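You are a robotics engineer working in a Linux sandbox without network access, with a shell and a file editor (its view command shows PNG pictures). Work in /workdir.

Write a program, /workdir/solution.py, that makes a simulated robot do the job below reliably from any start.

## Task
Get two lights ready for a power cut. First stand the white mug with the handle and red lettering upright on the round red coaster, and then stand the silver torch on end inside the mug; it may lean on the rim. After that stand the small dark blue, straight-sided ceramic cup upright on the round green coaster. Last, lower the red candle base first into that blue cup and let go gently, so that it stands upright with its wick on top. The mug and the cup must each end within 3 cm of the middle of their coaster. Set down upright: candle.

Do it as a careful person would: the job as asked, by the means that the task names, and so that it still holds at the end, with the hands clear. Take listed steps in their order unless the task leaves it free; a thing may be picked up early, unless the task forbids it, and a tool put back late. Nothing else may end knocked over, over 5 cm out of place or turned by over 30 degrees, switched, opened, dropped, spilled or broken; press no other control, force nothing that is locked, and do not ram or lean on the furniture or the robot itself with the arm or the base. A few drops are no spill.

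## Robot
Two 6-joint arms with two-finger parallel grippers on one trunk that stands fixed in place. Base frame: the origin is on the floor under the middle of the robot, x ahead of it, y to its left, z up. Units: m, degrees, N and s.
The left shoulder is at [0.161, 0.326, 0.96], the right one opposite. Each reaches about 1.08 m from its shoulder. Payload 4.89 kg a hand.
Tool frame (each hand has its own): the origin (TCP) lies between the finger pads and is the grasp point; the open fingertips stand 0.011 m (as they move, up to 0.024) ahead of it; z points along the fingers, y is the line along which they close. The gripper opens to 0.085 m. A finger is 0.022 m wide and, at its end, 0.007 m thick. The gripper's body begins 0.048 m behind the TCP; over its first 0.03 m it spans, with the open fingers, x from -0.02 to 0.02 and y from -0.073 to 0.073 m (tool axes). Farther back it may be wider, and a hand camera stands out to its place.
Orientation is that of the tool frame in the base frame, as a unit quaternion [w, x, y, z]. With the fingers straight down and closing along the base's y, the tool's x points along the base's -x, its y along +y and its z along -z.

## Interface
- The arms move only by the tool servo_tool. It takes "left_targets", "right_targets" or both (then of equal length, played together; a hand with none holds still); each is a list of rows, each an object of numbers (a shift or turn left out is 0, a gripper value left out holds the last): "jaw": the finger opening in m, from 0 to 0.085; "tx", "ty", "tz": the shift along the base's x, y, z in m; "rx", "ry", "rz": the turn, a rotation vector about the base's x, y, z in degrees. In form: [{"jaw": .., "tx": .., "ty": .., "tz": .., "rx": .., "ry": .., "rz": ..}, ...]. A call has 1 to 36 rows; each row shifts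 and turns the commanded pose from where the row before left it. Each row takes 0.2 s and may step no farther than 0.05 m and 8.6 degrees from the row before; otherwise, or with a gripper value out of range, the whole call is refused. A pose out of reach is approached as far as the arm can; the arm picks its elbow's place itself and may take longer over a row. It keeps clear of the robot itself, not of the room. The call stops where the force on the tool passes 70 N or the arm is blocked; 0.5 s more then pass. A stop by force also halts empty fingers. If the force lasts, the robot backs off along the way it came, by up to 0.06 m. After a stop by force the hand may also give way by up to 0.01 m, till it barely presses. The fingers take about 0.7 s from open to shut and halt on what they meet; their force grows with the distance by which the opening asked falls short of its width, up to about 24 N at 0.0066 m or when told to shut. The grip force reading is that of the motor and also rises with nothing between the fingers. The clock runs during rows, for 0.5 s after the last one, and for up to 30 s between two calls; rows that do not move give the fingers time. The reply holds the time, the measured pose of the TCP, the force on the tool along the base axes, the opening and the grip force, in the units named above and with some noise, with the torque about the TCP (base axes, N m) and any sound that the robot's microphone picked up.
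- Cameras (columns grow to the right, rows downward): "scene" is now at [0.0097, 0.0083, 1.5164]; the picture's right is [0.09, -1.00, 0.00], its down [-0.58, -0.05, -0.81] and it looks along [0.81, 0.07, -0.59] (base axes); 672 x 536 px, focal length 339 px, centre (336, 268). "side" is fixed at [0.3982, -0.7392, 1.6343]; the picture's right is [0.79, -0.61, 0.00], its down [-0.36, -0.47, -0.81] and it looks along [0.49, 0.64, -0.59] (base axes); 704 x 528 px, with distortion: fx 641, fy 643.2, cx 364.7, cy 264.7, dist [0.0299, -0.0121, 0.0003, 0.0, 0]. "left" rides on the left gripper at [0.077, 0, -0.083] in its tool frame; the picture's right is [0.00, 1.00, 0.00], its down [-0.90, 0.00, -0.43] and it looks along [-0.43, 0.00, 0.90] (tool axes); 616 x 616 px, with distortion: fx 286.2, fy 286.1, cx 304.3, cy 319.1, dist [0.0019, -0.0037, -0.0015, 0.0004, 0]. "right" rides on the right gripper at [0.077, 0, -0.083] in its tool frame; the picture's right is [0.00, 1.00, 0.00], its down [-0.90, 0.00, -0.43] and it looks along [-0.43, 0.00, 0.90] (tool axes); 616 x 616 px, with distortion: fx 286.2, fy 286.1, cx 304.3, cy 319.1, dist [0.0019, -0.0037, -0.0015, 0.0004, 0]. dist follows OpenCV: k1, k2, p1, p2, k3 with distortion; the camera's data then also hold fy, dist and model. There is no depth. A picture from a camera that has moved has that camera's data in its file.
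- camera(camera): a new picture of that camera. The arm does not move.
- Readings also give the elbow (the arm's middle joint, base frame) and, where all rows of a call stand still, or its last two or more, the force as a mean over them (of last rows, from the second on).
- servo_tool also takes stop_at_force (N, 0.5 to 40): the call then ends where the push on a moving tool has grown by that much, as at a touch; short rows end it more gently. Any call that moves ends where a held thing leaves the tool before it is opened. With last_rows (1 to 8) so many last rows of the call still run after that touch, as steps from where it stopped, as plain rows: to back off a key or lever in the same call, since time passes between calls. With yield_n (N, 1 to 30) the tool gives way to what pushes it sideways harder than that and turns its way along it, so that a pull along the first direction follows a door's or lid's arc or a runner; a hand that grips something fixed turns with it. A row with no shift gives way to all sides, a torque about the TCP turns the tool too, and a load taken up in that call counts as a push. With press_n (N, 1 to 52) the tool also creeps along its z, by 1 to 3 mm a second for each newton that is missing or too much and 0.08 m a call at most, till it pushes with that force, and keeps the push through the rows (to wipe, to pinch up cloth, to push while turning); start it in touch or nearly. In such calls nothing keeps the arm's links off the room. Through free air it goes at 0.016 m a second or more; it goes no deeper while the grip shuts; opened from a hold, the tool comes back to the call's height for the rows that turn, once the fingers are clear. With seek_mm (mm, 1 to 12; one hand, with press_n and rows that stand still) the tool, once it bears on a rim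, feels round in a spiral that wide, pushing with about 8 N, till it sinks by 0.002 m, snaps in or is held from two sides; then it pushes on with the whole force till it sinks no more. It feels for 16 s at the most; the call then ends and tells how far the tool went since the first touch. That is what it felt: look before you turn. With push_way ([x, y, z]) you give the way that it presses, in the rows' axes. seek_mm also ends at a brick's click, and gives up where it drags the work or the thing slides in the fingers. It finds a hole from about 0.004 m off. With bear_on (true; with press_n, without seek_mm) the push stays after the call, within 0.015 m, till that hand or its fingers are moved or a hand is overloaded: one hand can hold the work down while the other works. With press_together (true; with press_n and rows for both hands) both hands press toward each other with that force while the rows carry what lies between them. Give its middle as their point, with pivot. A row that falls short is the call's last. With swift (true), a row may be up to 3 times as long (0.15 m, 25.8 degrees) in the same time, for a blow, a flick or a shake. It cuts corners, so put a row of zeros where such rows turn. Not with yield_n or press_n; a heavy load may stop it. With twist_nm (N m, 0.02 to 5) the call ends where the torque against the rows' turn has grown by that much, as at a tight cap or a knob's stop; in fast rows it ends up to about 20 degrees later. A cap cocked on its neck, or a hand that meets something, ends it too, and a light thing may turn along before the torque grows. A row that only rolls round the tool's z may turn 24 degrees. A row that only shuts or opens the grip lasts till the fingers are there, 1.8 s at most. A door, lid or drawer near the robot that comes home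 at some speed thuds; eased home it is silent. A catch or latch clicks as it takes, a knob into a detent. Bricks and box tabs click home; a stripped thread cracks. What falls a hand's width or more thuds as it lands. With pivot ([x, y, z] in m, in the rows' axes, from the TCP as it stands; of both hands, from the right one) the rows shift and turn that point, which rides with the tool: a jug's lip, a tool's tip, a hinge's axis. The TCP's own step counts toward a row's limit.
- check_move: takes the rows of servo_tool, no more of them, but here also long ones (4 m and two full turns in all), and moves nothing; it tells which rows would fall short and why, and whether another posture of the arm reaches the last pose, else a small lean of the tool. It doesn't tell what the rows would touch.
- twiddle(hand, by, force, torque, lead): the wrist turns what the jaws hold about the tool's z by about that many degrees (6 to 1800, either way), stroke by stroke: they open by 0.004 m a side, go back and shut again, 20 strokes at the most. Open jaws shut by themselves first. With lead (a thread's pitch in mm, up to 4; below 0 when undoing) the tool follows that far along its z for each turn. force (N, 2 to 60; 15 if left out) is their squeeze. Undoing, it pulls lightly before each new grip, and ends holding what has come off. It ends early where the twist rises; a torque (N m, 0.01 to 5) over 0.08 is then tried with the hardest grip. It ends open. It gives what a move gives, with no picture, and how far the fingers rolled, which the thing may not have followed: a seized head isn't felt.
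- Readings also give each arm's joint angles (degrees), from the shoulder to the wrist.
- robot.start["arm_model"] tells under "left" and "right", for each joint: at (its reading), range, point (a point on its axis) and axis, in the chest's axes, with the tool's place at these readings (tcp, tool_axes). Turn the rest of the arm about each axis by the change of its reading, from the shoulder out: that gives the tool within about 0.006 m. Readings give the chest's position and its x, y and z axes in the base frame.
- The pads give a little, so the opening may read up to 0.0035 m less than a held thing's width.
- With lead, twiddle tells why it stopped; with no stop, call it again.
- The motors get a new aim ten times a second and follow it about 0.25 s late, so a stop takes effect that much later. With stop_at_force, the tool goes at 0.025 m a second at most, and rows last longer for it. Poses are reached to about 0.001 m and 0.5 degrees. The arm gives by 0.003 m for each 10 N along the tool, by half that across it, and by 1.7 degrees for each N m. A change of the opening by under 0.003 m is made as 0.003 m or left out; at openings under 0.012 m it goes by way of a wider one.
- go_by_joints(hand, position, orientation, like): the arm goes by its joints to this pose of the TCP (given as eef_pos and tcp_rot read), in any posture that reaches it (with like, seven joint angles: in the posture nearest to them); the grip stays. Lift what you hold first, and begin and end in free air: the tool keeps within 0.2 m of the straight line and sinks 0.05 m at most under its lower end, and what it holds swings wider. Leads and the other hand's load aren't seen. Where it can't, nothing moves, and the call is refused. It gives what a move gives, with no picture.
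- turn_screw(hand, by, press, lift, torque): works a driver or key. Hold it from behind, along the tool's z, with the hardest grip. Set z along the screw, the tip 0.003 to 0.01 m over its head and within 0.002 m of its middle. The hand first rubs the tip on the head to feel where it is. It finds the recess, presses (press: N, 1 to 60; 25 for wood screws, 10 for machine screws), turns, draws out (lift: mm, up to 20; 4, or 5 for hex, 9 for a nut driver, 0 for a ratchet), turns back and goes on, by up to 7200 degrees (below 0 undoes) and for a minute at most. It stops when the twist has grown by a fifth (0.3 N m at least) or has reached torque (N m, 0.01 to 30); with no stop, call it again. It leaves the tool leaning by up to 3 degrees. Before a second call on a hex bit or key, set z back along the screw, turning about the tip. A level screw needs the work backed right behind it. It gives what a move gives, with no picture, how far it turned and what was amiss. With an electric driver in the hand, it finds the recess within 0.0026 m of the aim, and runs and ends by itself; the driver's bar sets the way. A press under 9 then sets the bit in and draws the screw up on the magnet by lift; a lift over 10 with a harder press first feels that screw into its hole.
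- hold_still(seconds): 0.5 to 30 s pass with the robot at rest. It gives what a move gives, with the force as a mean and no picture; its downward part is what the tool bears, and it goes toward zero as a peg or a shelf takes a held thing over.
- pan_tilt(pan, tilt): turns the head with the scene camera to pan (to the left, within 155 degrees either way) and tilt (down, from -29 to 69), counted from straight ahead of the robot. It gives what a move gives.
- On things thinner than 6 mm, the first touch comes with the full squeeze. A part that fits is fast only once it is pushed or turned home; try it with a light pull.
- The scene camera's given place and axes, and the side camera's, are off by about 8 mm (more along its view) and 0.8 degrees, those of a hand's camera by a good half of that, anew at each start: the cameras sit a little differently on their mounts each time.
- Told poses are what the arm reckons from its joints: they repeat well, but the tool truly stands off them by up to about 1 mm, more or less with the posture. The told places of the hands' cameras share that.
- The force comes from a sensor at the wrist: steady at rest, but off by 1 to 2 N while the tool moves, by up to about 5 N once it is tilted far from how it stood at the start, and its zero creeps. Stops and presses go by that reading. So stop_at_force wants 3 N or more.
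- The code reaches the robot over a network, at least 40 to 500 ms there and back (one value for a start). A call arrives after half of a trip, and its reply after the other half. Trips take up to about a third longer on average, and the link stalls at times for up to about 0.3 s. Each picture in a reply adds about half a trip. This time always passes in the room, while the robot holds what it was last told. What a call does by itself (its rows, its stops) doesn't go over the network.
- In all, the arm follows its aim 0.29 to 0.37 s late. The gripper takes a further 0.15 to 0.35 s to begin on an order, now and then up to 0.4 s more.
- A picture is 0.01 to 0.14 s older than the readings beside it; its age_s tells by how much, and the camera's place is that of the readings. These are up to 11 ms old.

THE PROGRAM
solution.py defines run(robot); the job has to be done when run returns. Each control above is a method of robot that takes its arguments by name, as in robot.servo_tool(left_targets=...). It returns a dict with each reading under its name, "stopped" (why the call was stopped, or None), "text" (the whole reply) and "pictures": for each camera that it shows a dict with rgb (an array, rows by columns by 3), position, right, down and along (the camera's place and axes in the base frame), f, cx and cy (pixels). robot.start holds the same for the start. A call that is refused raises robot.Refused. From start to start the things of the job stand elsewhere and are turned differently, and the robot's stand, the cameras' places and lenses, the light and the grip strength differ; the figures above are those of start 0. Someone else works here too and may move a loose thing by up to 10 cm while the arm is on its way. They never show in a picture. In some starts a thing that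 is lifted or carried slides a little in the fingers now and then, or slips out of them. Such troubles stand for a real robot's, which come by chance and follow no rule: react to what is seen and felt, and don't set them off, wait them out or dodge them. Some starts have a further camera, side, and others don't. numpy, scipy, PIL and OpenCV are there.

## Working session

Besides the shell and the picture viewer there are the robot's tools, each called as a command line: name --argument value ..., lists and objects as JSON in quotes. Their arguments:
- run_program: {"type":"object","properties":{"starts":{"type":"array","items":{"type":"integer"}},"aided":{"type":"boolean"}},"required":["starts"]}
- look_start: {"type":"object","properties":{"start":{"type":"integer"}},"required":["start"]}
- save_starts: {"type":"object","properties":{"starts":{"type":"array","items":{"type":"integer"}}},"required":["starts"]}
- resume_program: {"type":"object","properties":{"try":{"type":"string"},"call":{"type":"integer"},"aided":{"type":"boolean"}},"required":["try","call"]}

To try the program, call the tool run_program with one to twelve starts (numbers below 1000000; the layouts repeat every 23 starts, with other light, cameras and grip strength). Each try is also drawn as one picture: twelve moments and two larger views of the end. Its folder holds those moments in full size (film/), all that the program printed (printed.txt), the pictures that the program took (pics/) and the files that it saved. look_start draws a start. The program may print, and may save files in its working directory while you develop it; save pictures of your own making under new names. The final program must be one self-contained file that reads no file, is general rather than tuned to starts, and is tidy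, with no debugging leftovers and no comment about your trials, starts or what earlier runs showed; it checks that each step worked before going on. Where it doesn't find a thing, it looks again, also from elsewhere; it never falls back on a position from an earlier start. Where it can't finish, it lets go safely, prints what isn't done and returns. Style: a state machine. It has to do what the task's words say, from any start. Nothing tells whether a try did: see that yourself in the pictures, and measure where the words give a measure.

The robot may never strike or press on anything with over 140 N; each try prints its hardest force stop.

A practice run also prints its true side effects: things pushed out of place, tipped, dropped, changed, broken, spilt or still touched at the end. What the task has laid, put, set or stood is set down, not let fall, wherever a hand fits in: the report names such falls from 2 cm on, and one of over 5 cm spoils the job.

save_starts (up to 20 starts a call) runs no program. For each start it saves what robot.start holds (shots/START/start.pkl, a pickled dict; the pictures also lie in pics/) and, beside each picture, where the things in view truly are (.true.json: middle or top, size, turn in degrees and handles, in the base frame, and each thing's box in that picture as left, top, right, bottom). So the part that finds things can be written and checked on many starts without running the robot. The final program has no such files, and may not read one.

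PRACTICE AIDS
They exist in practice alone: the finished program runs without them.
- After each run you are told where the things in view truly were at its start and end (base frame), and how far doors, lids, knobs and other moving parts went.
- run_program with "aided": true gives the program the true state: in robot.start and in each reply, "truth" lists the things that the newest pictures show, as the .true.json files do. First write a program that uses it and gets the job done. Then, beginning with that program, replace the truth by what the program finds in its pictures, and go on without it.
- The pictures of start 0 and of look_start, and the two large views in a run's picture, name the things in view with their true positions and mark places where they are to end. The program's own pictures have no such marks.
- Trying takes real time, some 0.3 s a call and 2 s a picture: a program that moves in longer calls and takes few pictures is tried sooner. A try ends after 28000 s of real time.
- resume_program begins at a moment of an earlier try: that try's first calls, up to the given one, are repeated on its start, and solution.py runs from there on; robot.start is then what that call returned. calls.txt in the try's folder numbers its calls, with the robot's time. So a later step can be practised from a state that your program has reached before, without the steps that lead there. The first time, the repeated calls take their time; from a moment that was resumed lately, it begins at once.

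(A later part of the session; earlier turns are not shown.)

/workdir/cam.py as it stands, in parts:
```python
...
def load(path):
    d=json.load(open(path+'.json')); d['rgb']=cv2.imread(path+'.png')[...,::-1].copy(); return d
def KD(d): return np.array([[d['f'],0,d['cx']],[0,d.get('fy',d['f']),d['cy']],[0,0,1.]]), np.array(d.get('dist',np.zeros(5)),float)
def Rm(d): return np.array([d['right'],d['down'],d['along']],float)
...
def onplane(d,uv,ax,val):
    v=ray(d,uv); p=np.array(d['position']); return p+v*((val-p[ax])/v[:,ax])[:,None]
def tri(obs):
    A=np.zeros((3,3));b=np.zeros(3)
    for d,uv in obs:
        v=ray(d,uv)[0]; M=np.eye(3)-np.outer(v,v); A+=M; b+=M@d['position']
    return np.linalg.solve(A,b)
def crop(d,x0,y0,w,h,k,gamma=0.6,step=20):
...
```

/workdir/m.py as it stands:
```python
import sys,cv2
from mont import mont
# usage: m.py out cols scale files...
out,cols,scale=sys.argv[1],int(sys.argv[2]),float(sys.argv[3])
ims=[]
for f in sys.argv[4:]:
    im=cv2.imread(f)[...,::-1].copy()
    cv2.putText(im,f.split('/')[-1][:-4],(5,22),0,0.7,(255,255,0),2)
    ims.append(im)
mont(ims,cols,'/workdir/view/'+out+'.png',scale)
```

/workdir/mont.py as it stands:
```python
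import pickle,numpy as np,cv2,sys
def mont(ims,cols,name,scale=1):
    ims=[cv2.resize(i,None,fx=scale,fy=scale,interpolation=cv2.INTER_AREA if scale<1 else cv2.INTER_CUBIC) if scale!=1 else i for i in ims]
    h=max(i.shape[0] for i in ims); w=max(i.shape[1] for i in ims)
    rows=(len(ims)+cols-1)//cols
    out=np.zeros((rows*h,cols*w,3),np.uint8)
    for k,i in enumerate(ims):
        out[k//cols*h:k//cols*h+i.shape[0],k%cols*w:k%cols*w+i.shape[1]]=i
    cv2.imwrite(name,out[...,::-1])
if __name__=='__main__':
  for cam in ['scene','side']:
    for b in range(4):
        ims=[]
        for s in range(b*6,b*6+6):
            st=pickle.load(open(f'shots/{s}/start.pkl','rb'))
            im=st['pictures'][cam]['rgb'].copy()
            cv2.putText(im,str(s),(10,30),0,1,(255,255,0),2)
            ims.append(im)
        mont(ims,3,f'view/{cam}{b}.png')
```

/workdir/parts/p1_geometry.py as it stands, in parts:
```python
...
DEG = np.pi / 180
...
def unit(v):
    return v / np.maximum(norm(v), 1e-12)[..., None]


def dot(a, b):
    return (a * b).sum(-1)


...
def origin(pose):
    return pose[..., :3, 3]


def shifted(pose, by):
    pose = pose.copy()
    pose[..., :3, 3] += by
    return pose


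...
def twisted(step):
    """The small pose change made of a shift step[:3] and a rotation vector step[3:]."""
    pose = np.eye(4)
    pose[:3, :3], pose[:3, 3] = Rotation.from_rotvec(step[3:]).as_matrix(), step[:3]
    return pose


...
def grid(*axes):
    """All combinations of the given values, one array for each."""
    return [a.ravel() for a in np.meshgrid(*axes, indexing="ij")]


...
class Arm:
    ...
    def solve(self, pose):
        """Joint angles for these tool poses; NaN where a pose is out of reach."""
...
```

run_program --starts '[0]'

```text
start 0: the program ran to its end; ended at 37 s after 32 calls; force stops 0; side effects: none; picture: runs/004_start0/film.png
truly, at the start (base frame, m): lettered mug middle [0.849, 0.265, 0.998], turned -118.0 degrees; coaster middle [0.974, -0.135, 0.913], turned 64.0 degrees; torch middle [0.724, -0.168, 0.932], turned 58.0 degrees; white mug top [0.858, 0.282, 0.955], turned -118.0 degrees; ramekin middle [0.968, -0.308, 0.933], turned 116.0 degrees; coaster middle [0.786, -0.339, 0.913], turned -80.0 degrees; pillar candle middle [0.665, -0.293, 0.955], turned -9.0 degrees; ramekin top [0.968, -0.308, 0.914], turned 116.0 degrees; fridge door middle [0.595, 0.778, 1.373], turned to 0.0 degrees (shut 0.0, open 110.0)
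truly, at the end (base frame, m): lettered mug middle [0.849, 0.265, 0.998], turned -118.0 degrees; coaster middle [0.974, -0.135, 0.913], turned 64.0 degrees; torch middle [0.724, -0.168, 0.932], turned 58.0 degrees; white mug top [0.858, 0.282, 0.955], turned -118.0 degrees; ramekin middle [0.968, -0.308, 0.933], turned 116.0 degrees; coaster middle [0.786, -0.339, 0.913], turned -80.0 degrees; pillar candle middle [0.665, -0.293, 0.955], turned -9.0 degrees; ramekin top [0.968, -0.308, 0.914], turned 116.0 degrees; fridge door middle [0.595, 0.778, 1.373], turned to 0.0 degrees (shut 0.0, open 110.0); cocoa sachet middle [0.733, 0.004, 0.912], turned -90.0 degrees; steam knob middle [0.895, 0.197, 1.15], turned to 0.0 degrees (shut 0.0, open 90.0); cocoa sachet middle [0.817, 0.019, 0.917], turned -115.0 degrees; coffee machine rinse key middle [0.907, 0.227, 1.207], slid to -0.0 (shut 0.0, open 0.003); cocoa sachet middle [0.849, 0.052, 0.912], turned -82.0 degrees; coffee strength dial middle [0.895, 0.282, 1.17], turned to 90.0 degrees (shut 0.0, open 180.0)
truly, parts that move: fridge door turns from 0 (shut) to 110 (open) degrees: 0 at the start, 0 to 0 on the way, 0 at the end; steam knob turns from 0 (shut) to 90 (open) degrees: 0 at the start, 0 to 0 on the way, 0 at the end; tap spout turns from -15 (shut) to 80 (open) degrees: 0 at the start, 0 to 0 on the way, 0 at the end; sink window turns from 0 (shut) to 12 (open) degrees: 11.5 at the start, 11.5 to 11.5 on the way, 11.5 at the end; coffee machine rinse key slides from 0 (shut) to 3 (open) mm: -0 at the start, -0 to -0 on the way, -0 at the end; sink window handle turns from 0 (shut) to 180 (open) degrees: 0 at the start, 0 to 0 on the way, 0 at the end; coffee strength dial turns from 0 (shut) to 180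 (open) degrees: 90 at the start, 90 to 90 on the way, 90 at the end
16.6 None [0.7394, -0.1999, 1.0995] F [-0.4, 0.7, 0.6] M [-0.1, -0.1, 0.02] gap 0.0852 0.0 []
18.7 None [0.7004, -0.1502, 1.0806] F [0.3, -0.5, 0.0] M [0.12, 0.07, 0.03] gap 0.0852 0.1 []
21.3 None [0.9001, -0.3003, 1.0804] F [0.0, 0.1, -0.3] M [0.01, 0.01, -0.01] gap 0.0852 0.0 []
22.8 None [0.9297, -0.2998, 1.0299] F [-0.4, 0.6, -0.1] M [-0.02, 0.0, -0.06] gap 0.0852 0.2 []
25.1 None [0.8501, -0.4505, 1.1989] F [-0.4, -0.3, -1.6] M [0.06, -0.14, 0.02] gap 0.0852 0.0 []
27.0 None [0.75, -0.2996, 1.2508] F [0.7, -1.0, -1.0] M [0.11, 0.02, 0.06] gap 0.0852 0.0 []
29.1 None [0.6198, -0.2997, 1.0998] F [0.0, -1.1, -0.4] M [0.17, -0.01, 0.05] gap 0.0852 0.1 []
31.6 None [0.7501, -0.0996, 1.2506] F [-0.5, 0.4, -0.3] M [-0.03, -0.08, -0.05] gap 0.0852 0.1 []
33.9 None [0.7001, -0.2003, 1.2492] F [0.1, 0.3, -0.7] M [-0.03, 0.02, 0.0] gap 0.0852 0.0 []
36.4 None [0.6998, -0.1008, 1.2503] F [-0.5, -0.4, -0.3] M [0.08, -0.08, 0.04] gap 0.0852 0.1 []
```

```bash
cd /workdir; P=runs/004_start0/pics; ls $P/*.png | xargs -n1 basename | tr '\n' ' '; python m.py a 3 0.7 $(ls $P/*_scene.png | tail -n 6); python m.py b 4 0.75 $(ls $P/*_right.png | sed -n 2,9p)
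```

```text
000_left.png 000_right.png 000_scene.png 000_side.png 002_scene.png 004_scene.png 006_scene.png 008_scene.png 010_scene.png 012_scene.png 014_right.png 016_right.png 019_right.png 021_right.png 023_right.png 026_right.png 028_right.png 030_right.png 033_right.png 035_right.png 
```

View /workdir/view/a.png

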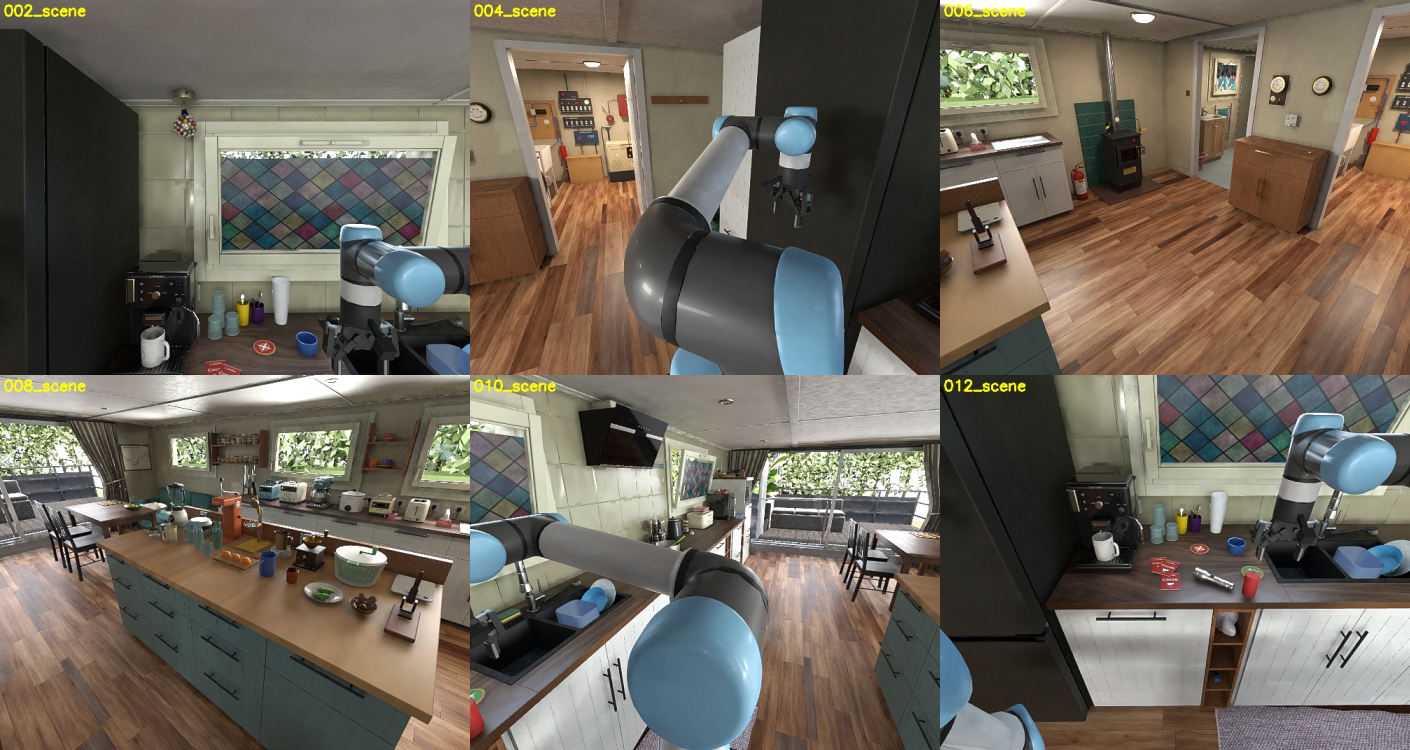

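View /workdir/view/b.png

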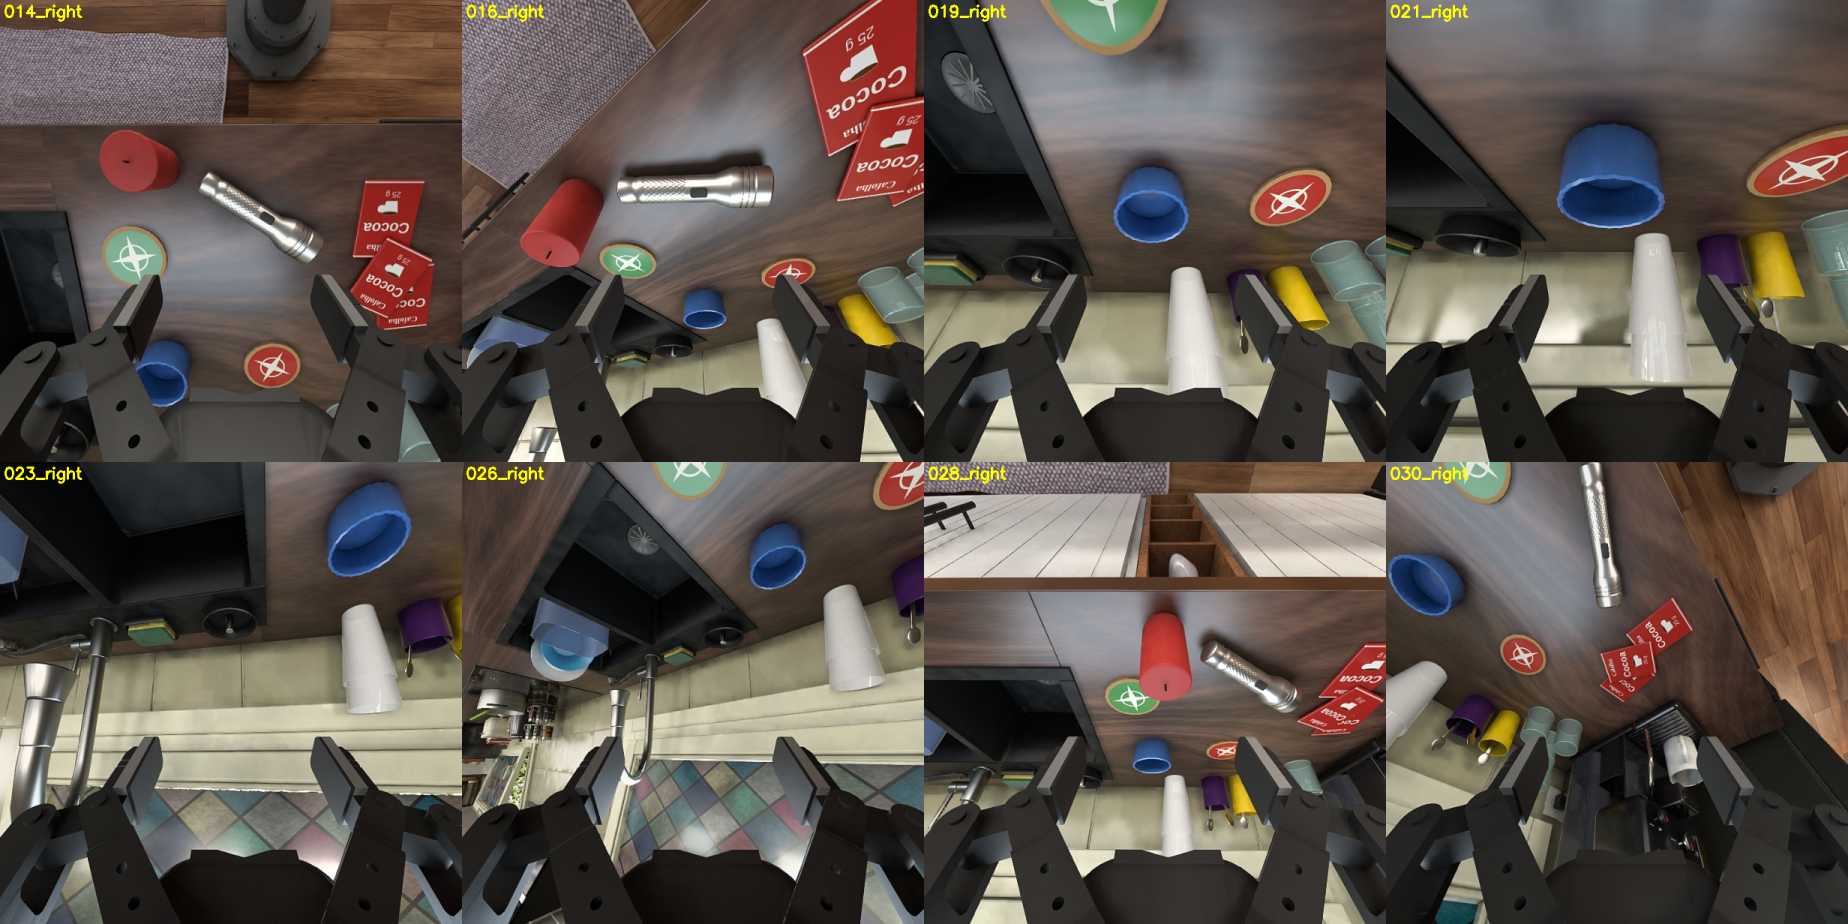

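```bash
cd /workdir; cat > t_sift.py <<'E'
exec(open('parts/p1_geometry.py').read())
from cam import *
import pickle,sys
np.set_printoptions(precision=4,suppress=True)
def campose(d):
    T=np.eye(4); T[:3,:3]=Rm(d).T; T[:3,3]=d['position']; return T
def calib(pics):
    sift=cv2.SIFT_create(contrastThreshold=0.015); m=np.zeros((616,616),np.uint8); m[:350]=255; m[:490,235:375]=255
    F=[]
    for d in pics:
        k,de=sift.detectAndCompute(cv2.cvtColor(d['rgb'],cv2.COLOR_RGB2GRAY),m)
        K,D=KD(d); n=cv2.undistortPoints(np.array([p.pt for p in k]).reshape(-1,1,2),K,D)[:,0]
        F.append((unit(np.c_[n,np.ones(len(n))]),de))
    M=[]
    for i,j in itertools.combinations(range(len(pics)),2):
        ms=[a for a,b in cv2.BFMatcher().knnMatch(F[i][1],F[j][1],k=2) if a.distance<0.7*b.distance]
        if ms: M.append((i,j,F[i][0][[a.queryIdx for a in ms]],F[j][0][[a.trainIdx for a in ms]]))
    def res(s):
        Ts=[campose(d)@twisted(s) for d in pics]; o=[]
        for i,j,a,b in M:
            a=a@Ts[i][:3,:3].T; b=b@Ts[j][:3,:3].T; t=unit(origin(Ts[j])-origin(Ts[i]))
            na,nb=np.cross(t,a),np.cross(t,b)
            o.append(286*dot(na,b)/np.sqrt(dot(na,na)+dot(nb,nb)))
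        return np.concatenate(o+[s/[.005,.005,.005,.008,.008,.008]*0.5])
    s=np.zeros(6)
    for sc in (3,1,0.4): s=least_squares(res,s,loss='cauchy',f_scale=sc,x_scale=0.005).x
    r=res(s); print(len(r),(abs(r)<1).sum(),np.median(abs(r)),s[:3]*1000,s[3:]/DEG); return s
if __name__=='__main__':
    P='runs/004_start0/pics/'
    pics=[load(P+f'{n:03d}_right') for n in [0,14,16,19,21,23,26,28,30,33,35]]
    s=calib(pics); np.save('cal0_right.npy',s)
    calib(pics[-3:]);calib(pics[:1]+pics[-3:]); calib(pics[:3]); calib(pics[1:8])
    P='runs/003_start0/pics/'
    np.save('cal0_left.npy',calib([load(P+f'{n:03d}_left') for n in [0,2,5,8,10,22]]))
E
python t_sift.py; python - <<'E'
from cam import *; from mont import mont
P='runs/004_start0/pics/'
a,b,c,d=[load(P+n) for n in ['016_right','021_right','028_right','019_right']]
mont([crop(a,190,190,240,130,4,0.8,10),crop(b,190,160,240,150,4,0.8,10),crop(c,250,190,240,140,4,0.8,10),crop(d,250,205,260,130,3.69,0.8,10)],2,'view/a.png')
E
```

```text
1510 867 0.48630549132015227 [-3.3753  1.0831 -1.6241] [-0.0559 -0.2505  0.0346]
148 103 0.4117267825300227 [-4.3131  0.2551 -0.0435] [-0.1096 -0.1099 -0.0766]
362 261 0.2169091016950015 [-3.9386 -0.2304  0.0505] [-0.0785 -0.2328  0.0175]
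208 162 0.10001083772989044 [ 0.3978 -1.2575 -5.3986] [-0.156  -0.3528 -0.1157]
292 116 4.181141111960851 [-4.1846 -0.8823 -2.2172] [-0.1233 -0.1126 -0.1214]
351 172 1.1720667127575441 [ 1.4713 -3.3165 -9.8213] [ 0.1407  0.3959 -0.2324]
```

View /workdir/view/a.png

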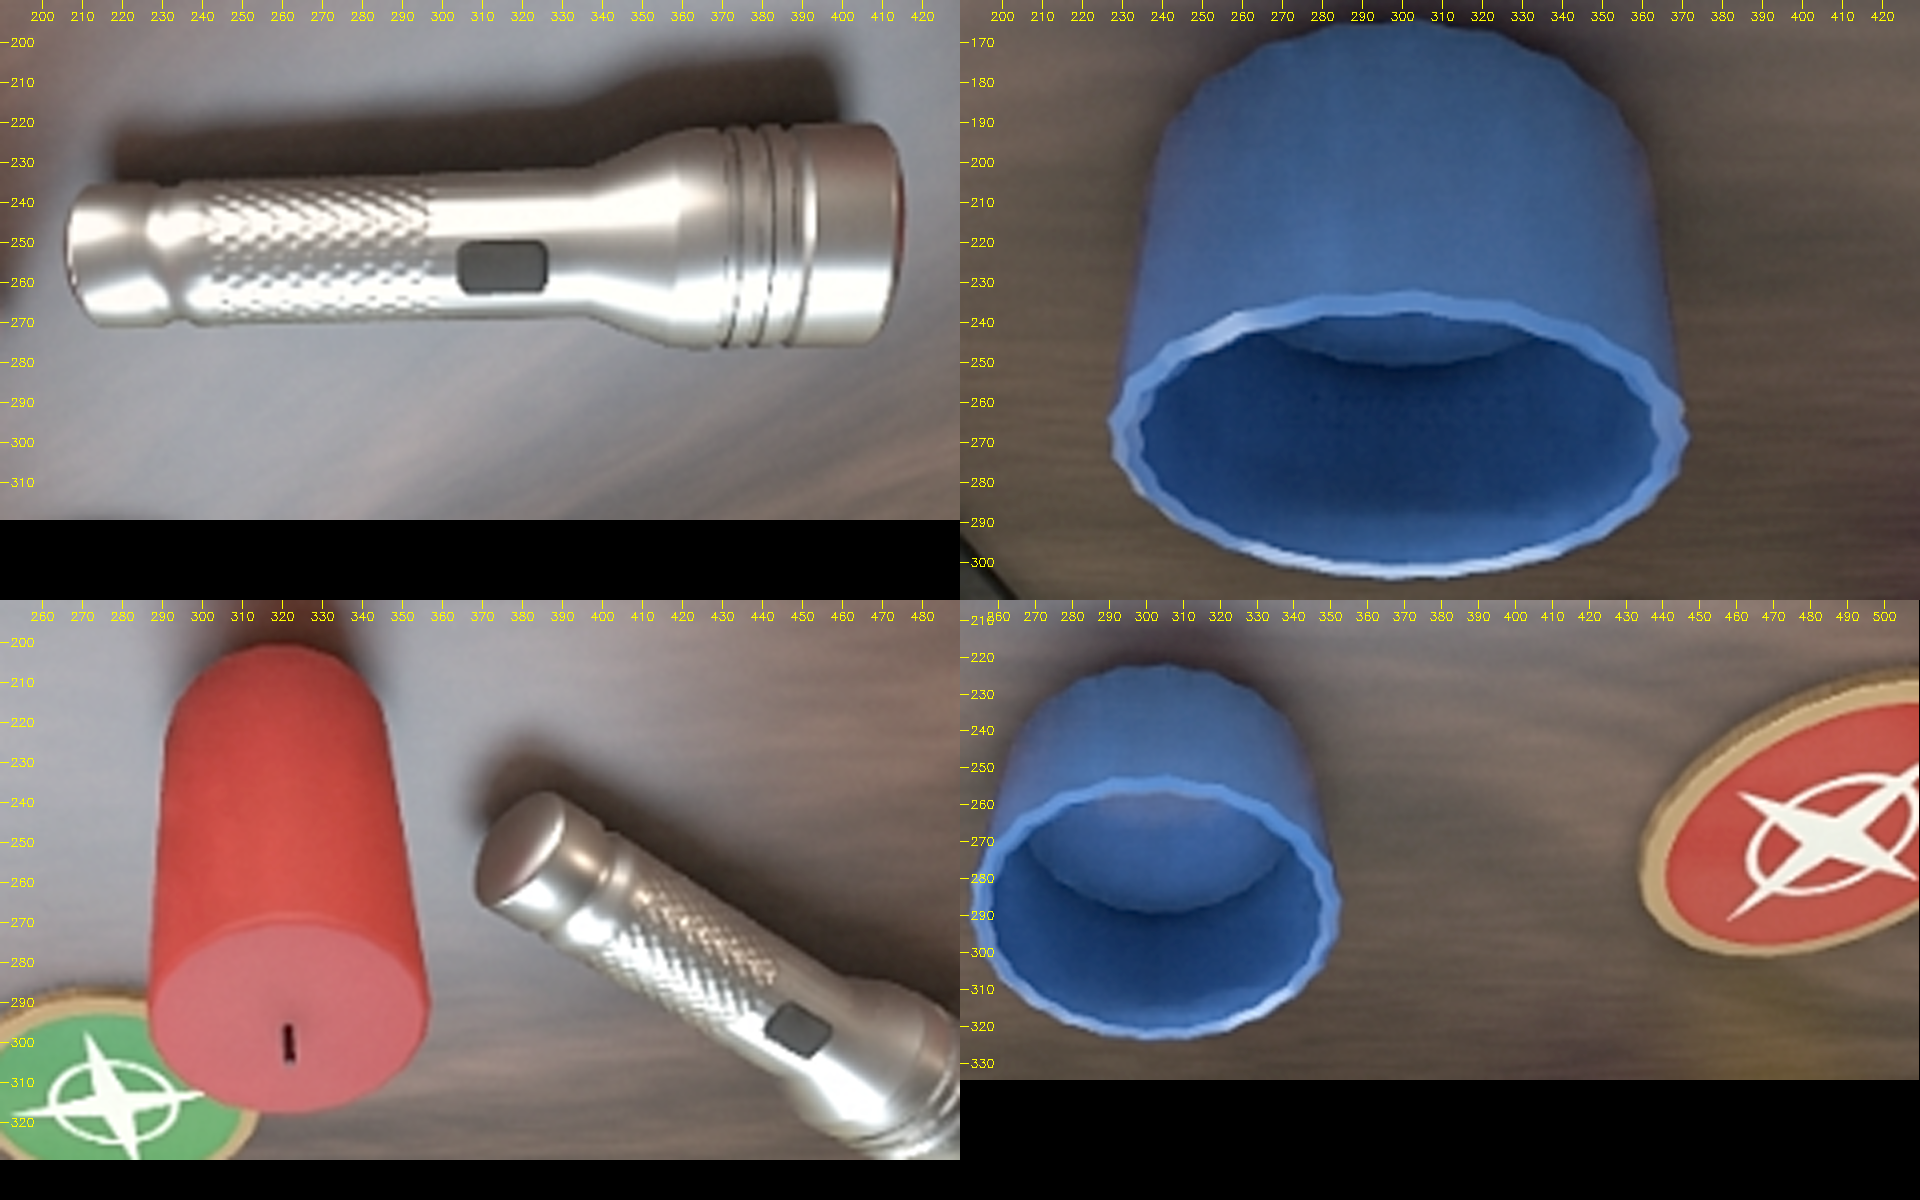

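```bash
cd /workdir; cat > t_fing.py <<'E'
exec(open('parts/p1_geometry.py').read())
from cam import *
import pickle
np.set_printoptions(precision=4,suppress=True,linewidth=150)
def pose_of(r,h):
    w,x,y,z=r[h+'_tcp_rot']; T=np.eye(4); T[:3,:3]=Rotation.from_quat([x,y,z,w]).as_matrix(); T[:3,3]=r[h+'_eef_pos']; return T
def campose(d):
    T=np.eye(4); T[:3,:3]=Rm(d).T; T[:3,3]=d['position']; return T
D=[]
for s in range(40):
    st=pickle.load(open(f'shots/{s}/start.pkl','rb'))
    for h in ['left','right']:
        d=st['pictures'][h]; K,Di=KD(d)
        g=cv2.undistort(d['rgb'],K,Di).astype(np.float32).mean(-1)
        g=np.log(cv2.GaussianBlur(g,(0,0),0.9)+12)
        D.append(dict(s=s,h=h,g=g,K=K,M=np.linalg.inv(pose_of(st,h))@campose(d),rgb=d['rgb']))
M=np.mean([d['M'] for d in D],0)
if __name__=='__main__':
    print(M, np.std([d['M'] for d in D],0).max())
    # rough back-projection of features in the mean picture
    import mont
    d=D[1]
    def back(uv,x=None,z=None):
        v=np.c_[(np.array(uv,float)-d['K'][:2,2])/286.2,np.ones(len(uv))]@M[:3,:3].T
        t=(x-M[0,3])/v[:,0] if z is None else (z-M[2,3])/v[:,2]
        return M[:3,3]+v*t[:,None]
    mont.mont([crop(D[1],110,350,400,266,3,0.6,10),crop(D[6],110,350,400,266,3,0.6,10)],1,'view/a.png')
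E
python t_fing.py
```

```text
[[-0.0003 -0.9026 -0.4305  0.0769]
 [ 1.     -0.0003 -0.     -0.    ]
 [-0.0001 -0.4305  0.9026 -0.0839]
 [ 0.      0.      0.      1.    ]] 0.0010503071720072846
```

View /workdir/view/a.png

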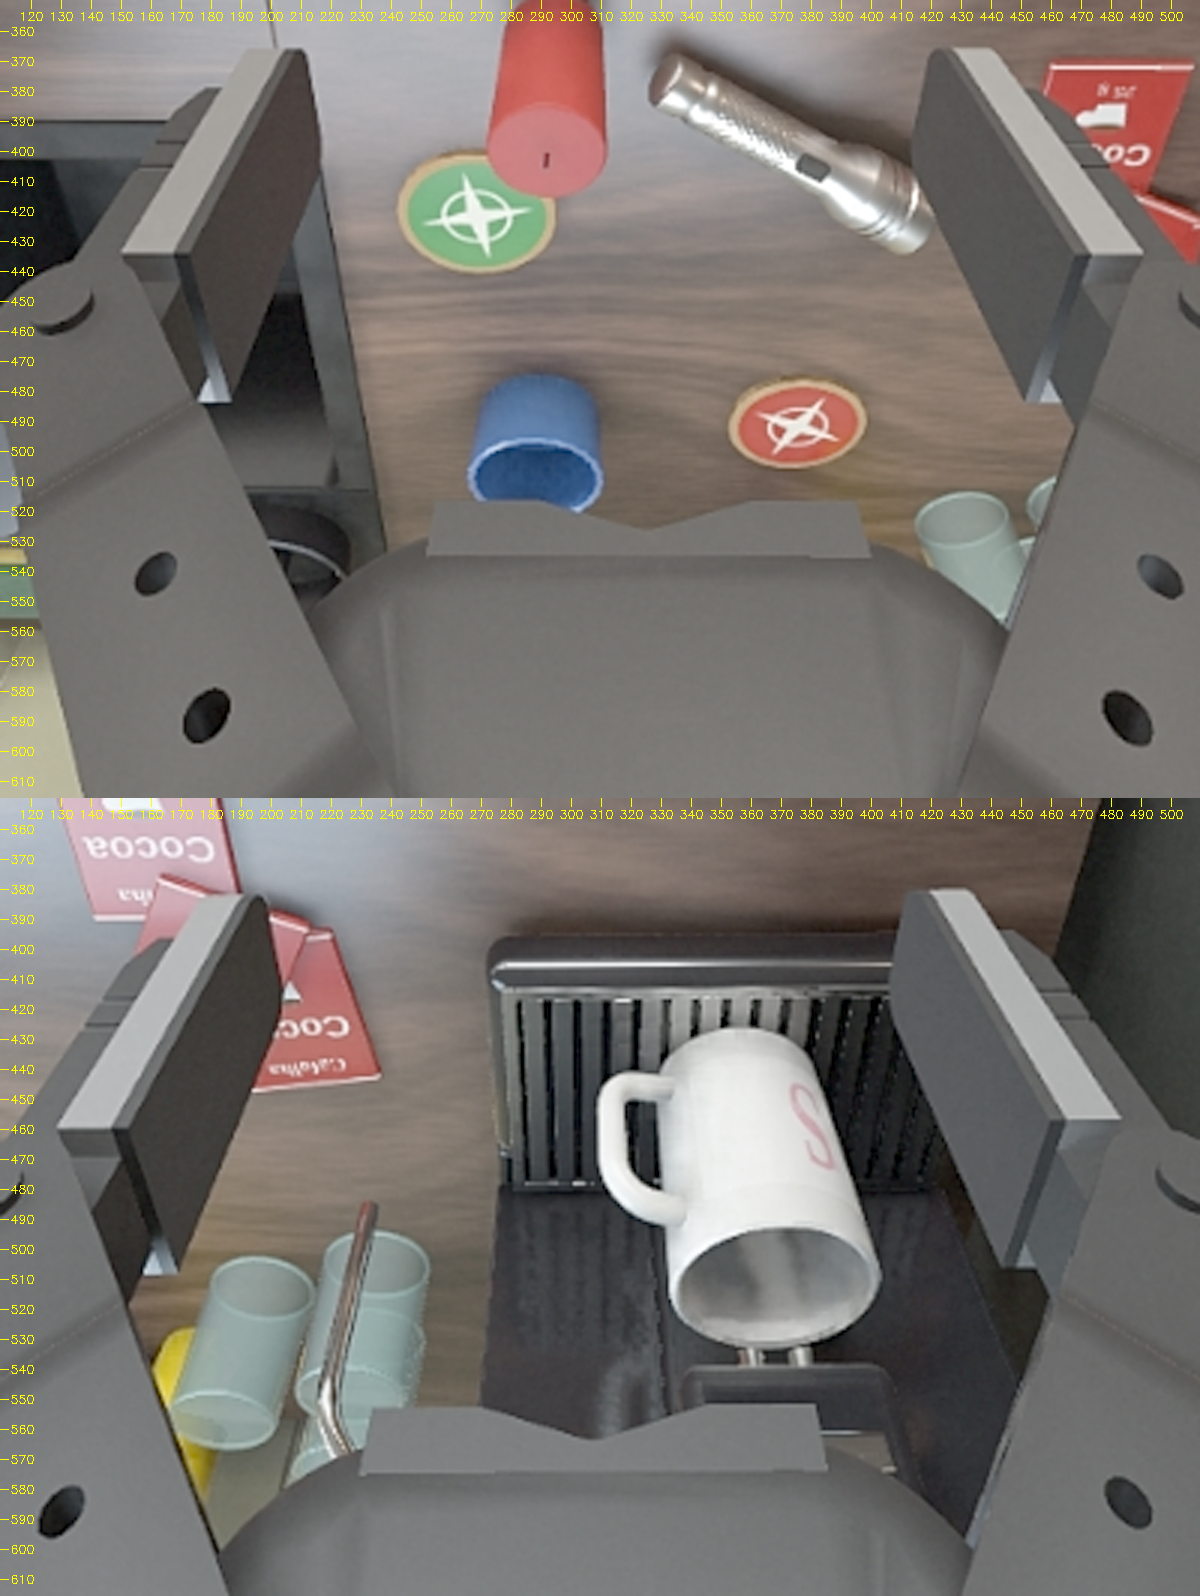

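```bash
cd /workdir; cat > t_fing2.py <<'E'
exec(open('t_fing.py').read().split("if __name__")[0])
import time
# params: strip x,yi,yo,zt,zb ; far x ; palm x,y,yv,z,zv ; knuckle x,y0,z0,y1,z1
p0=np.array([0.011,0.0436,0.0495,0.011,-0.0265,-0.011,0.0426, 0.02,0.013,0.0065,-0.05,-0.0535, 0.0195,0.031,-0.04,0.018,-0.057])
def segs(p):
    x,yi,yo,zt,zb,xf,yf,px,py,pv,pz,pzv,kx,ky0,kz0,ky1,kz1=p
    S=[[(x,yi,zb),(x,yi,zt-0.003)],[(x,yo,zt-0.003),(x,yo,zb)],[(x,yo,zb),(x,yi,zb)],[(xf,yf,zb),(xf,yf,zt-0.003)],
       [(px,py,pz),(px,pv,pz)],[(px,pv,pz),(px,0,pzv)],[(px,py,pz-0.003),(px,py,pz)],[(kx,ky0,kz0),(kx,ky1,kz1)]]
    S=np.array(S); return np.concatenate([S,S*[1,-1,1]])
def pts(p):
    x,yi,yo,zt,zb,xf,yf,px,py,pv,pz,pzv,kx,ky0,kz0,ky1,kz1=p
    return np.array([(x,yi,zt-.001),(x,yo,zt-.001),(x,yo,zb),(x,yi,zb),(x,-yi,zt-.001),(x,-yo,zt-.001),(x,-yo,zb),(x,-yi,zb),(xf,yf,zb),(xf,-yf,zb),(px,-py,pz),(px,-pv,pz),(px,0,pzv),(px,pv,pz),(px,py,pz),(kx,ky0,kz0),(kx,-ky0,kz0)])
def pr(C,K,P):
    c=(P-origin(C)[...,None,:])@C[...,:3,:3]; return c[...,:2]/c[...,2:]*K[0,0]+K[:2,2]
A=[(425,366),(439,366),(490,434),(473,434),(206,366),(192,366),(151,434),(168,434),(452,483),(186,483),(254,517),(290,517),(325,526),(360,517),(395,517),(467,490),(177,485)]
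B=[(418,381),(432,381),(483,456),(464,457),(193,382),(179,382),(130,459),(148,459),(443,506),(168,508),(233,553),(269,553),(308,564),(346,552),(383,552),(461,518),(153,520)]
K=D[0]['K']; SIG=np.array([.004,.004,.004,.005,.005,.005])
ps=np.array([.0002,.0003,.001,.001,.001,.0005,.0002]+[.01]*5+[.001]+[.01]*4)
def r0(v):
    p=v[:17]; o=[(p-p0)/ps,v[17:23]/SIG,v[23:]/SIG]
    for s,uv,kn in ((v[17:23],A,[(438,580),(220,570)]),(v[23:],B,[(432,600),(183,603)])):
        C=M@twisted(s); o.append((pr(C,K,pts(p))-uv).ravel())
        for sg,q in zip(segs(p)[[7,15]],kn):
            a,b=pr(C,K,sg); t=unit(b-a); o.append([t[0]*(q[1]-a[1])-t[1]*(q[0]-a[0])])
    return np.concatenate(o)
f=least_squares(r0,np.r_[p0,np.zeros(12)],x_scale=0.001); p=f.x[:17]; print(p,f.x[17:],np.abs(f.fun).max())
sh=np.linspace(0.12,0.88,7)[:,None]
def samples(p):
    S=segs(p); return (S[:,None,0]+sh*(S[:,None,1]-S[:,None,0])).reshape(-1,3), np.repeat(unit(S[:,1]-S[:,0]),len(sh),0)
def geom(C,P,T):
    uv=pr(C,K,P); t=unit(pr(C,K,P+1e-4*T)-uv); return uv,t[...,::-1]*[1,-1]
def look(g,uv): return ndimage.map_coordinates(g,[uv[...,1],uv[...,0]],order=1,mode='nearest')
def coarse(d,p):
    P,T=samples(p); st=np.arange(-0.012,0.0121,0.0008); sz=np.arange(-0.018,0.0181,0.001)
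    sft=np.stack(grid(st,st,sz),-1); C=shifted(np.tile(M,(len(sft),1,1)),sft@M[:3,:3].T)
    uv=pr(C,K,P); _,n=geom(M,P,T)
    sc=np.minimum(np.abs(look(d['g'],uv+2*n)-look(d['g'],uv-2*n)),0.3).mean(-1)
    return np.r_[sft[sc.argmax()],0,0,0],sc.max()
def match(d,s,p,rg):
    P,T=samples(p); uv,n=geom(M@twisted(s),P,T); k=np.arange(-rg,rg+.01,0.25)
    q=uv[:,None]+k[:,None]*n[:,None]; e=np.abs(look(d['g'],q+n[:,None]*.7)-look(d['g'],q-n[:,None]*.7))
    b=e.argmax(1); ok=(b>0)&(b<len(k)-1)&(e.max(1)>0.04)&(uv[:,1]<612)
    return uv+k[b][:,None]*n,n,ok
def res(s,p,m):
    q,n,ok=m; return np.r_[dot(pr(M@twisted(s),K,samples(p)[0])-q,n)[ok],s/SIG*0.7]
t0=time.time()
for d in D: d['x'],d['sc']=coarse(d,p)
print(time.time()-t0)
for it in range(5):
    for d in D:
        for rg in (3,2):
            d['m']=match(d,d['x'],p,rg); d['x']=least_squares(res,d['x'],args=(p,d['m']),loss='soft_l1',f_scale=0.4,x_scale=0.001).x
    # joint gauss-newton with Schur complement
    for sub in range(2):
        H=np.diag(1/ps**2)*0.5; g=-(p-p0)/ps**2*0.5; keep=[]
        for d in D:
            r=res(d['x'],p,d['m']); w=1/np.sqrt(1+(r/0.4)**2); w[-6:]=1
            Js=np.array([(res(d['x']+e*1e-6,p,d['m'])-r)/1e-6 for e in np.eye(6)]).T
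            Jp=np.array([(res(d['x'],p+e*1e-6,d['m'])-r)/1e-6 for e in np.eye(17)]).T
            a=np.linalg.inv(Js.T*w@Js); b=Js.T*w@Jp
            H+=Jp.T*w@Jp-b.T@a@b; g+=-Jp.T*w@r+b.T@a@(Js.T*w@r); keep.append((a,b,Js.T*w@r))
        dp=np.linalg.solve(H,g); p=p+dp
        for d,(a,b,c) in zip(D,keep): d['x']=d['x']-a@(c+b@dp)
    Xs=np.array([d['x'] for d in D]); q=[(np.abs(res(d['x'],p,d['m'])[:-6])<0.7).sum() for d in D]
    print(np.round(p*1000,2),np.median(q),min(q))
print(Xs.mean(0),Xs.std(0)); print(np.round(Xs[:2]*[1000,1000,1000,57.3,57.3,57.3],2)); print(sorted(q)[:10],sorted(round(d['sc'],2) for d in D)[:10])
pickle.dump((p,Xs,segs(p)),open('fing.pkl','wb'))
E
python t_fing2.py
```

```text
[ 0.011   0.0437  0.0489  0.0099 -0.0254 -0.0107  0.0426  0.0142  0.0147  0.0074 -0.0497 -0.0515  0.0181  0.0311 -0.0458  0.02   -0.0587] [-0.0039  0.0007 -0.0014 -0.0036 -0.0051 -0.0005 -0.0005 -0.0034  0.0013  0.0093  0.0019  0.0045] 2.9511329342874433
48.92807126045227
[ 11.21  43.61  48.92  10.89 -27.97 -11.2   42.61  12.77  14.89   7.59 -50.92 -52.92  16.74  32.97 -45.71  22.   -58.52] 87.0 42
[ 11.22  43.64  48.96  10.85 -28.03 -11.14  42.59  11.36  15.16   7.74 -50.17 -52.24  16.37  35.32 -43.02  26.3  -53.57] 91.0 17
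[ 11.21  43.64  48.96  10.96 -28.04 -11.15  42.59  11.02  15.21   7.77 -50.   -52.09  16.81  39.85 -37.72  16.11 -65.61] 94.0 16
[ 11.2   43.65  48.97  10.95 -28.04 -11.14  42.59  10.93  15.22   7.78 -49.96 -52.05  17.17  36.68 -41.49  16.7  -64.93] 94.0 14
[ 11.2   43.64  48.96  10.96 -28.08 -11.17  42.6   10.9   15.21   7.78 -49.98 -52.07  17.41  37.06 -41.1   19.74 -61.4 ] 95.0 14
[ 0.0001  0.0002  0.0005  0.0002  0.0017 -0.0009] [0.0022 0.003  0.0057 0.0031 0.0045 0.0041]
[[ 1.36 -3.48 -8.95  0.14  0.34 -0.16]
 [-4.2   1.87 -2.84 -0.26 -0.16  0.01]]
[np.int64(14), np.int64(63), np.int64(73), np.int64(79), np.int64(80), np.int64(80), np.int64(84), np.int64(85), np.int64(86), np.int64(87)] [np.float32(0.12), np.float32(0.2), np.float32(0.21), np.float32(0.21), np.float32(0.22), np.float32(0.22), np.float32(0.22), np.float32(0.22), np.float32(0.22), np.float32(0.22)]
```

```bash
cd /workdir
python - <<'E'
exec(open('parts/p1_geometry.py').read())
import pickle
from cam import *
np.set_printoptions(precision=3,suppress=True,linewidth=150)
p,Xs,S=pickle.load(open('fing.pkl','rb'))
print([(i//2,i%2,(Xs[i]*[1000,1000,1000,57.3,57.3,57.3]).round(1).tolist()) for i in np.argsort(-np.abs(Xs/Xs.std(0)).max(1))[:5]])
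def cal(d,s):
    T=np.eye(4); T[:3,:3]=Rm(d).T; T[:3,3]=d['position']; T=T@twisted(s)
    d['position']=T[:3,3]; d['right'],d['down'],d['along']=T[:3,:3].T; return d
P='runs/003_start0/pics/'
a,b,f=[cal(load(P+n),Xs[0]) for n in ['008_left','010_left','002_left']]; c=cal(load(P+'026_right'),Xs[1]); g=cal(load(P+'016_right'),Xs[1])
print('nozzle',tri([(a,(294,326)),(b,(307,335)),(c,(294,328))]),tri([(a,(313,326)),(b,(321,338))]))
print('spout',tri([(a,(265,337)),(b,(293,343))]),tri([(a,(343,337)),(b,(347,346))]),tri([(a,(266,383)),(b,(293,385))]))
print('wand',tri([(a,(134,276)),(b,(173,257)),(c,(302,242))]),tri([(a,(122,350)),(b,(163,345)),(c,(302,335))]))
print('handle',tri([(a,(232,237)),(b,(297,247)),(c,(338,255))]),tri([(a,(233,272)),(b,(298,283)),(c,(336,290))]),tri([(a,(266,227)),(b,(310,243)),(c,(324,254))]),tri([(a,(264,285)),(b,(308,297)),(c,(326,301))]))
print('tray',onplane(a,[(165,150),(447,150)],2,0.94),onplane(a,[(213,252)],2,0.949))
print('fridge line',onplane(a,[(470,180),(603,2)],2,0.91), onplane(f,[(412,215),(385,300)],2,0.91))
print('edge top',onplane(f,[(0,215),(400,217)],2,0.91),'lower',onplane(f,[(0,200),(400,204)],0,0.62))
print('rim',onplane(a,[(260,311),(348,311),(304,299),(304,322)],2,1.047))
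print('fridge front',onplane(g,[(247,300),(278,300)],1,0.455), onplane(f,[(365,20),(425,140),(600,520)],1,0.455))
print('door end',onplane(f,[(397,200),(354,52)],0,0.645),'niche',onplane(f,[(0,185),(152,50),(0,112)],0,0.645))
P='runs/004_start0/pics/'
u,v,w,t=[cal(load(P+n),Xs[1]) for n in ['023_right','026_right','014_right','028_right']]
k=1/0.75
print('tap base',tri([(u,(100*k,(622-462)*k)),(v,((652-462)*k,(657-462)*k))]),'spout end',tri([(u,(47*k,(666-462)*k)),(v,((619-462)*k,(691-462)*k))]))
print('tap top',onplane(v,[((635-462)*k,(785-462)*k)],1,-0.68))
print('edge from above',onplane(w,[(50,166),(500,166)],2,0.91),'sink',onplane(w,[(88,282),(108,440)],2,0.91))
print('niche',onplane(t,[((1137-924)*k,(577-462)*k),((1243-924)*k,(577-462)*k)],0,0.645),onplane(t,[((1137-924)*k,(577-462)*k)],0,0.62),onplane(t,[((1137-924)*k,(590-462)*k)],2,0.91))
print('white cups',tri([(u,(372*k,(703-462)*k)),(v,((857-462)*k,(680-462)*k))]),'wall base',onplane(u,[(300*k,(640-462)*k)],2,0.91))
s=load(P+'008_scene'); k=1/0.7
print('island',onplane(s,[(432*k,(720-375)*k),(100*k,(540-375)*k)],2,0.91))
s=load(P+'002_scene'); print('window top',onplane(s,[(205*k,123*k),(440*k,123*k)],0,1.12),'bottom',onplane(s,[(205*k,280*k)],0,1.22))
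E
```

```text
[(np.int64(1), np.int64(1), [8.4, 3.6, 3.2, -0.0, -0.1, -0.0]), (np.int64(29), np.int64(1), [-1.2, 5.1, -4.3, -0.5, -0.3, 0.2]), (np.int64(17), np.int64(1), [0.7, 2.2, 4.2, -0.0, -0.0, -0.7]), (np.int64(20), np.int64(1), [2.2, 1.2, -5.2, -0.1, 0.7, 0.2]), (np.int64(12), np.int64(1), [6.1, 6.4, 0.9, 0.2, 0.0, -0.1])]
nozzle [0.881 0.271 1.059] [0.881 0.291 1.059]
spout [0.87  0.244 1.072] [0.867 0.319 1.07 ] [0.873 0.247 1.115]
wand [0.855 0.118 1.015] [0.855 0.118 1.087]
handle [0.826 0.218 0.988] [0.827 0.221 1.024] [0.84  0.246 0.971] [0.84  0.245 1.03 ]
tray [[0.783 0.172 0.94 ]
 [0.781 0.392 0.94 ]] [[0.934 0.165 0.949]]
fridge line [[0.849 0.453 0.91 ]
 [0.708 0.449 0.91 ]] [[0.613 0.444 0.91 ]
 [0.792 0.452 0.91 ]]
edge top [[ 0.617 -0.099  0.91 ]
 [ 0.616  0.429  0.91 ]] lower [[ 0.62  -0.124  0.872]
 [ 0.62   0.437  0.876]]
rim [[0.865 0.239 1.047]
 [0.864 0.324 1.047]
 [0.827 0.282 1.047]
 [0.909 0.282 1.047]]
fridge front [[0.618 0.455 1.288]
 [0.557 0.455 1.287]] [[0.547 0.455 0.203]
 [0.551 0.455 0.844]
 [0.561 0.455 1.239]]
door end [[0.645 0.448 0.827]
 [0.645 0.458 0.036]] niche [[ 0.645 -0.195  0.793]
 [ 0.645 -0.177  0.031]
 [ 0.645 -0.371  0.504]]
tap base [ 1.113 -0.801  0.902] spout end [ 0.921 -0.677  1.1  ]
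tap top [[ 0.986 -0.68   1.319]]
edge from above [[ 0.616 -0.439  0.91 ]
 [ 0.617 -0.03   0.91 ]] sink [[ 0.722 -0.426  0.91 ]
 [ 0.912 -0.442  0.91 ]]
niche [[ 0.645 -0.329  0.798]
 [ 0.645 -0.171  0.799]] [[ 0.62  -0.324  0.865]] [[ 0.616 -0.322  0.91 ]]
white cups [ 1.171 -0.239  1.105] wall base [[ 1.263 -0.341  0.91 ]]
island [[-0.782  0.076  0.91 ]
 [-0.829 -2.007  0.91 ]]
window top [[ 1.12   0.139  1.879]
 [ 1.12  -0.955  1.879]] bottom [[1.22  0.152 1.108]]
```

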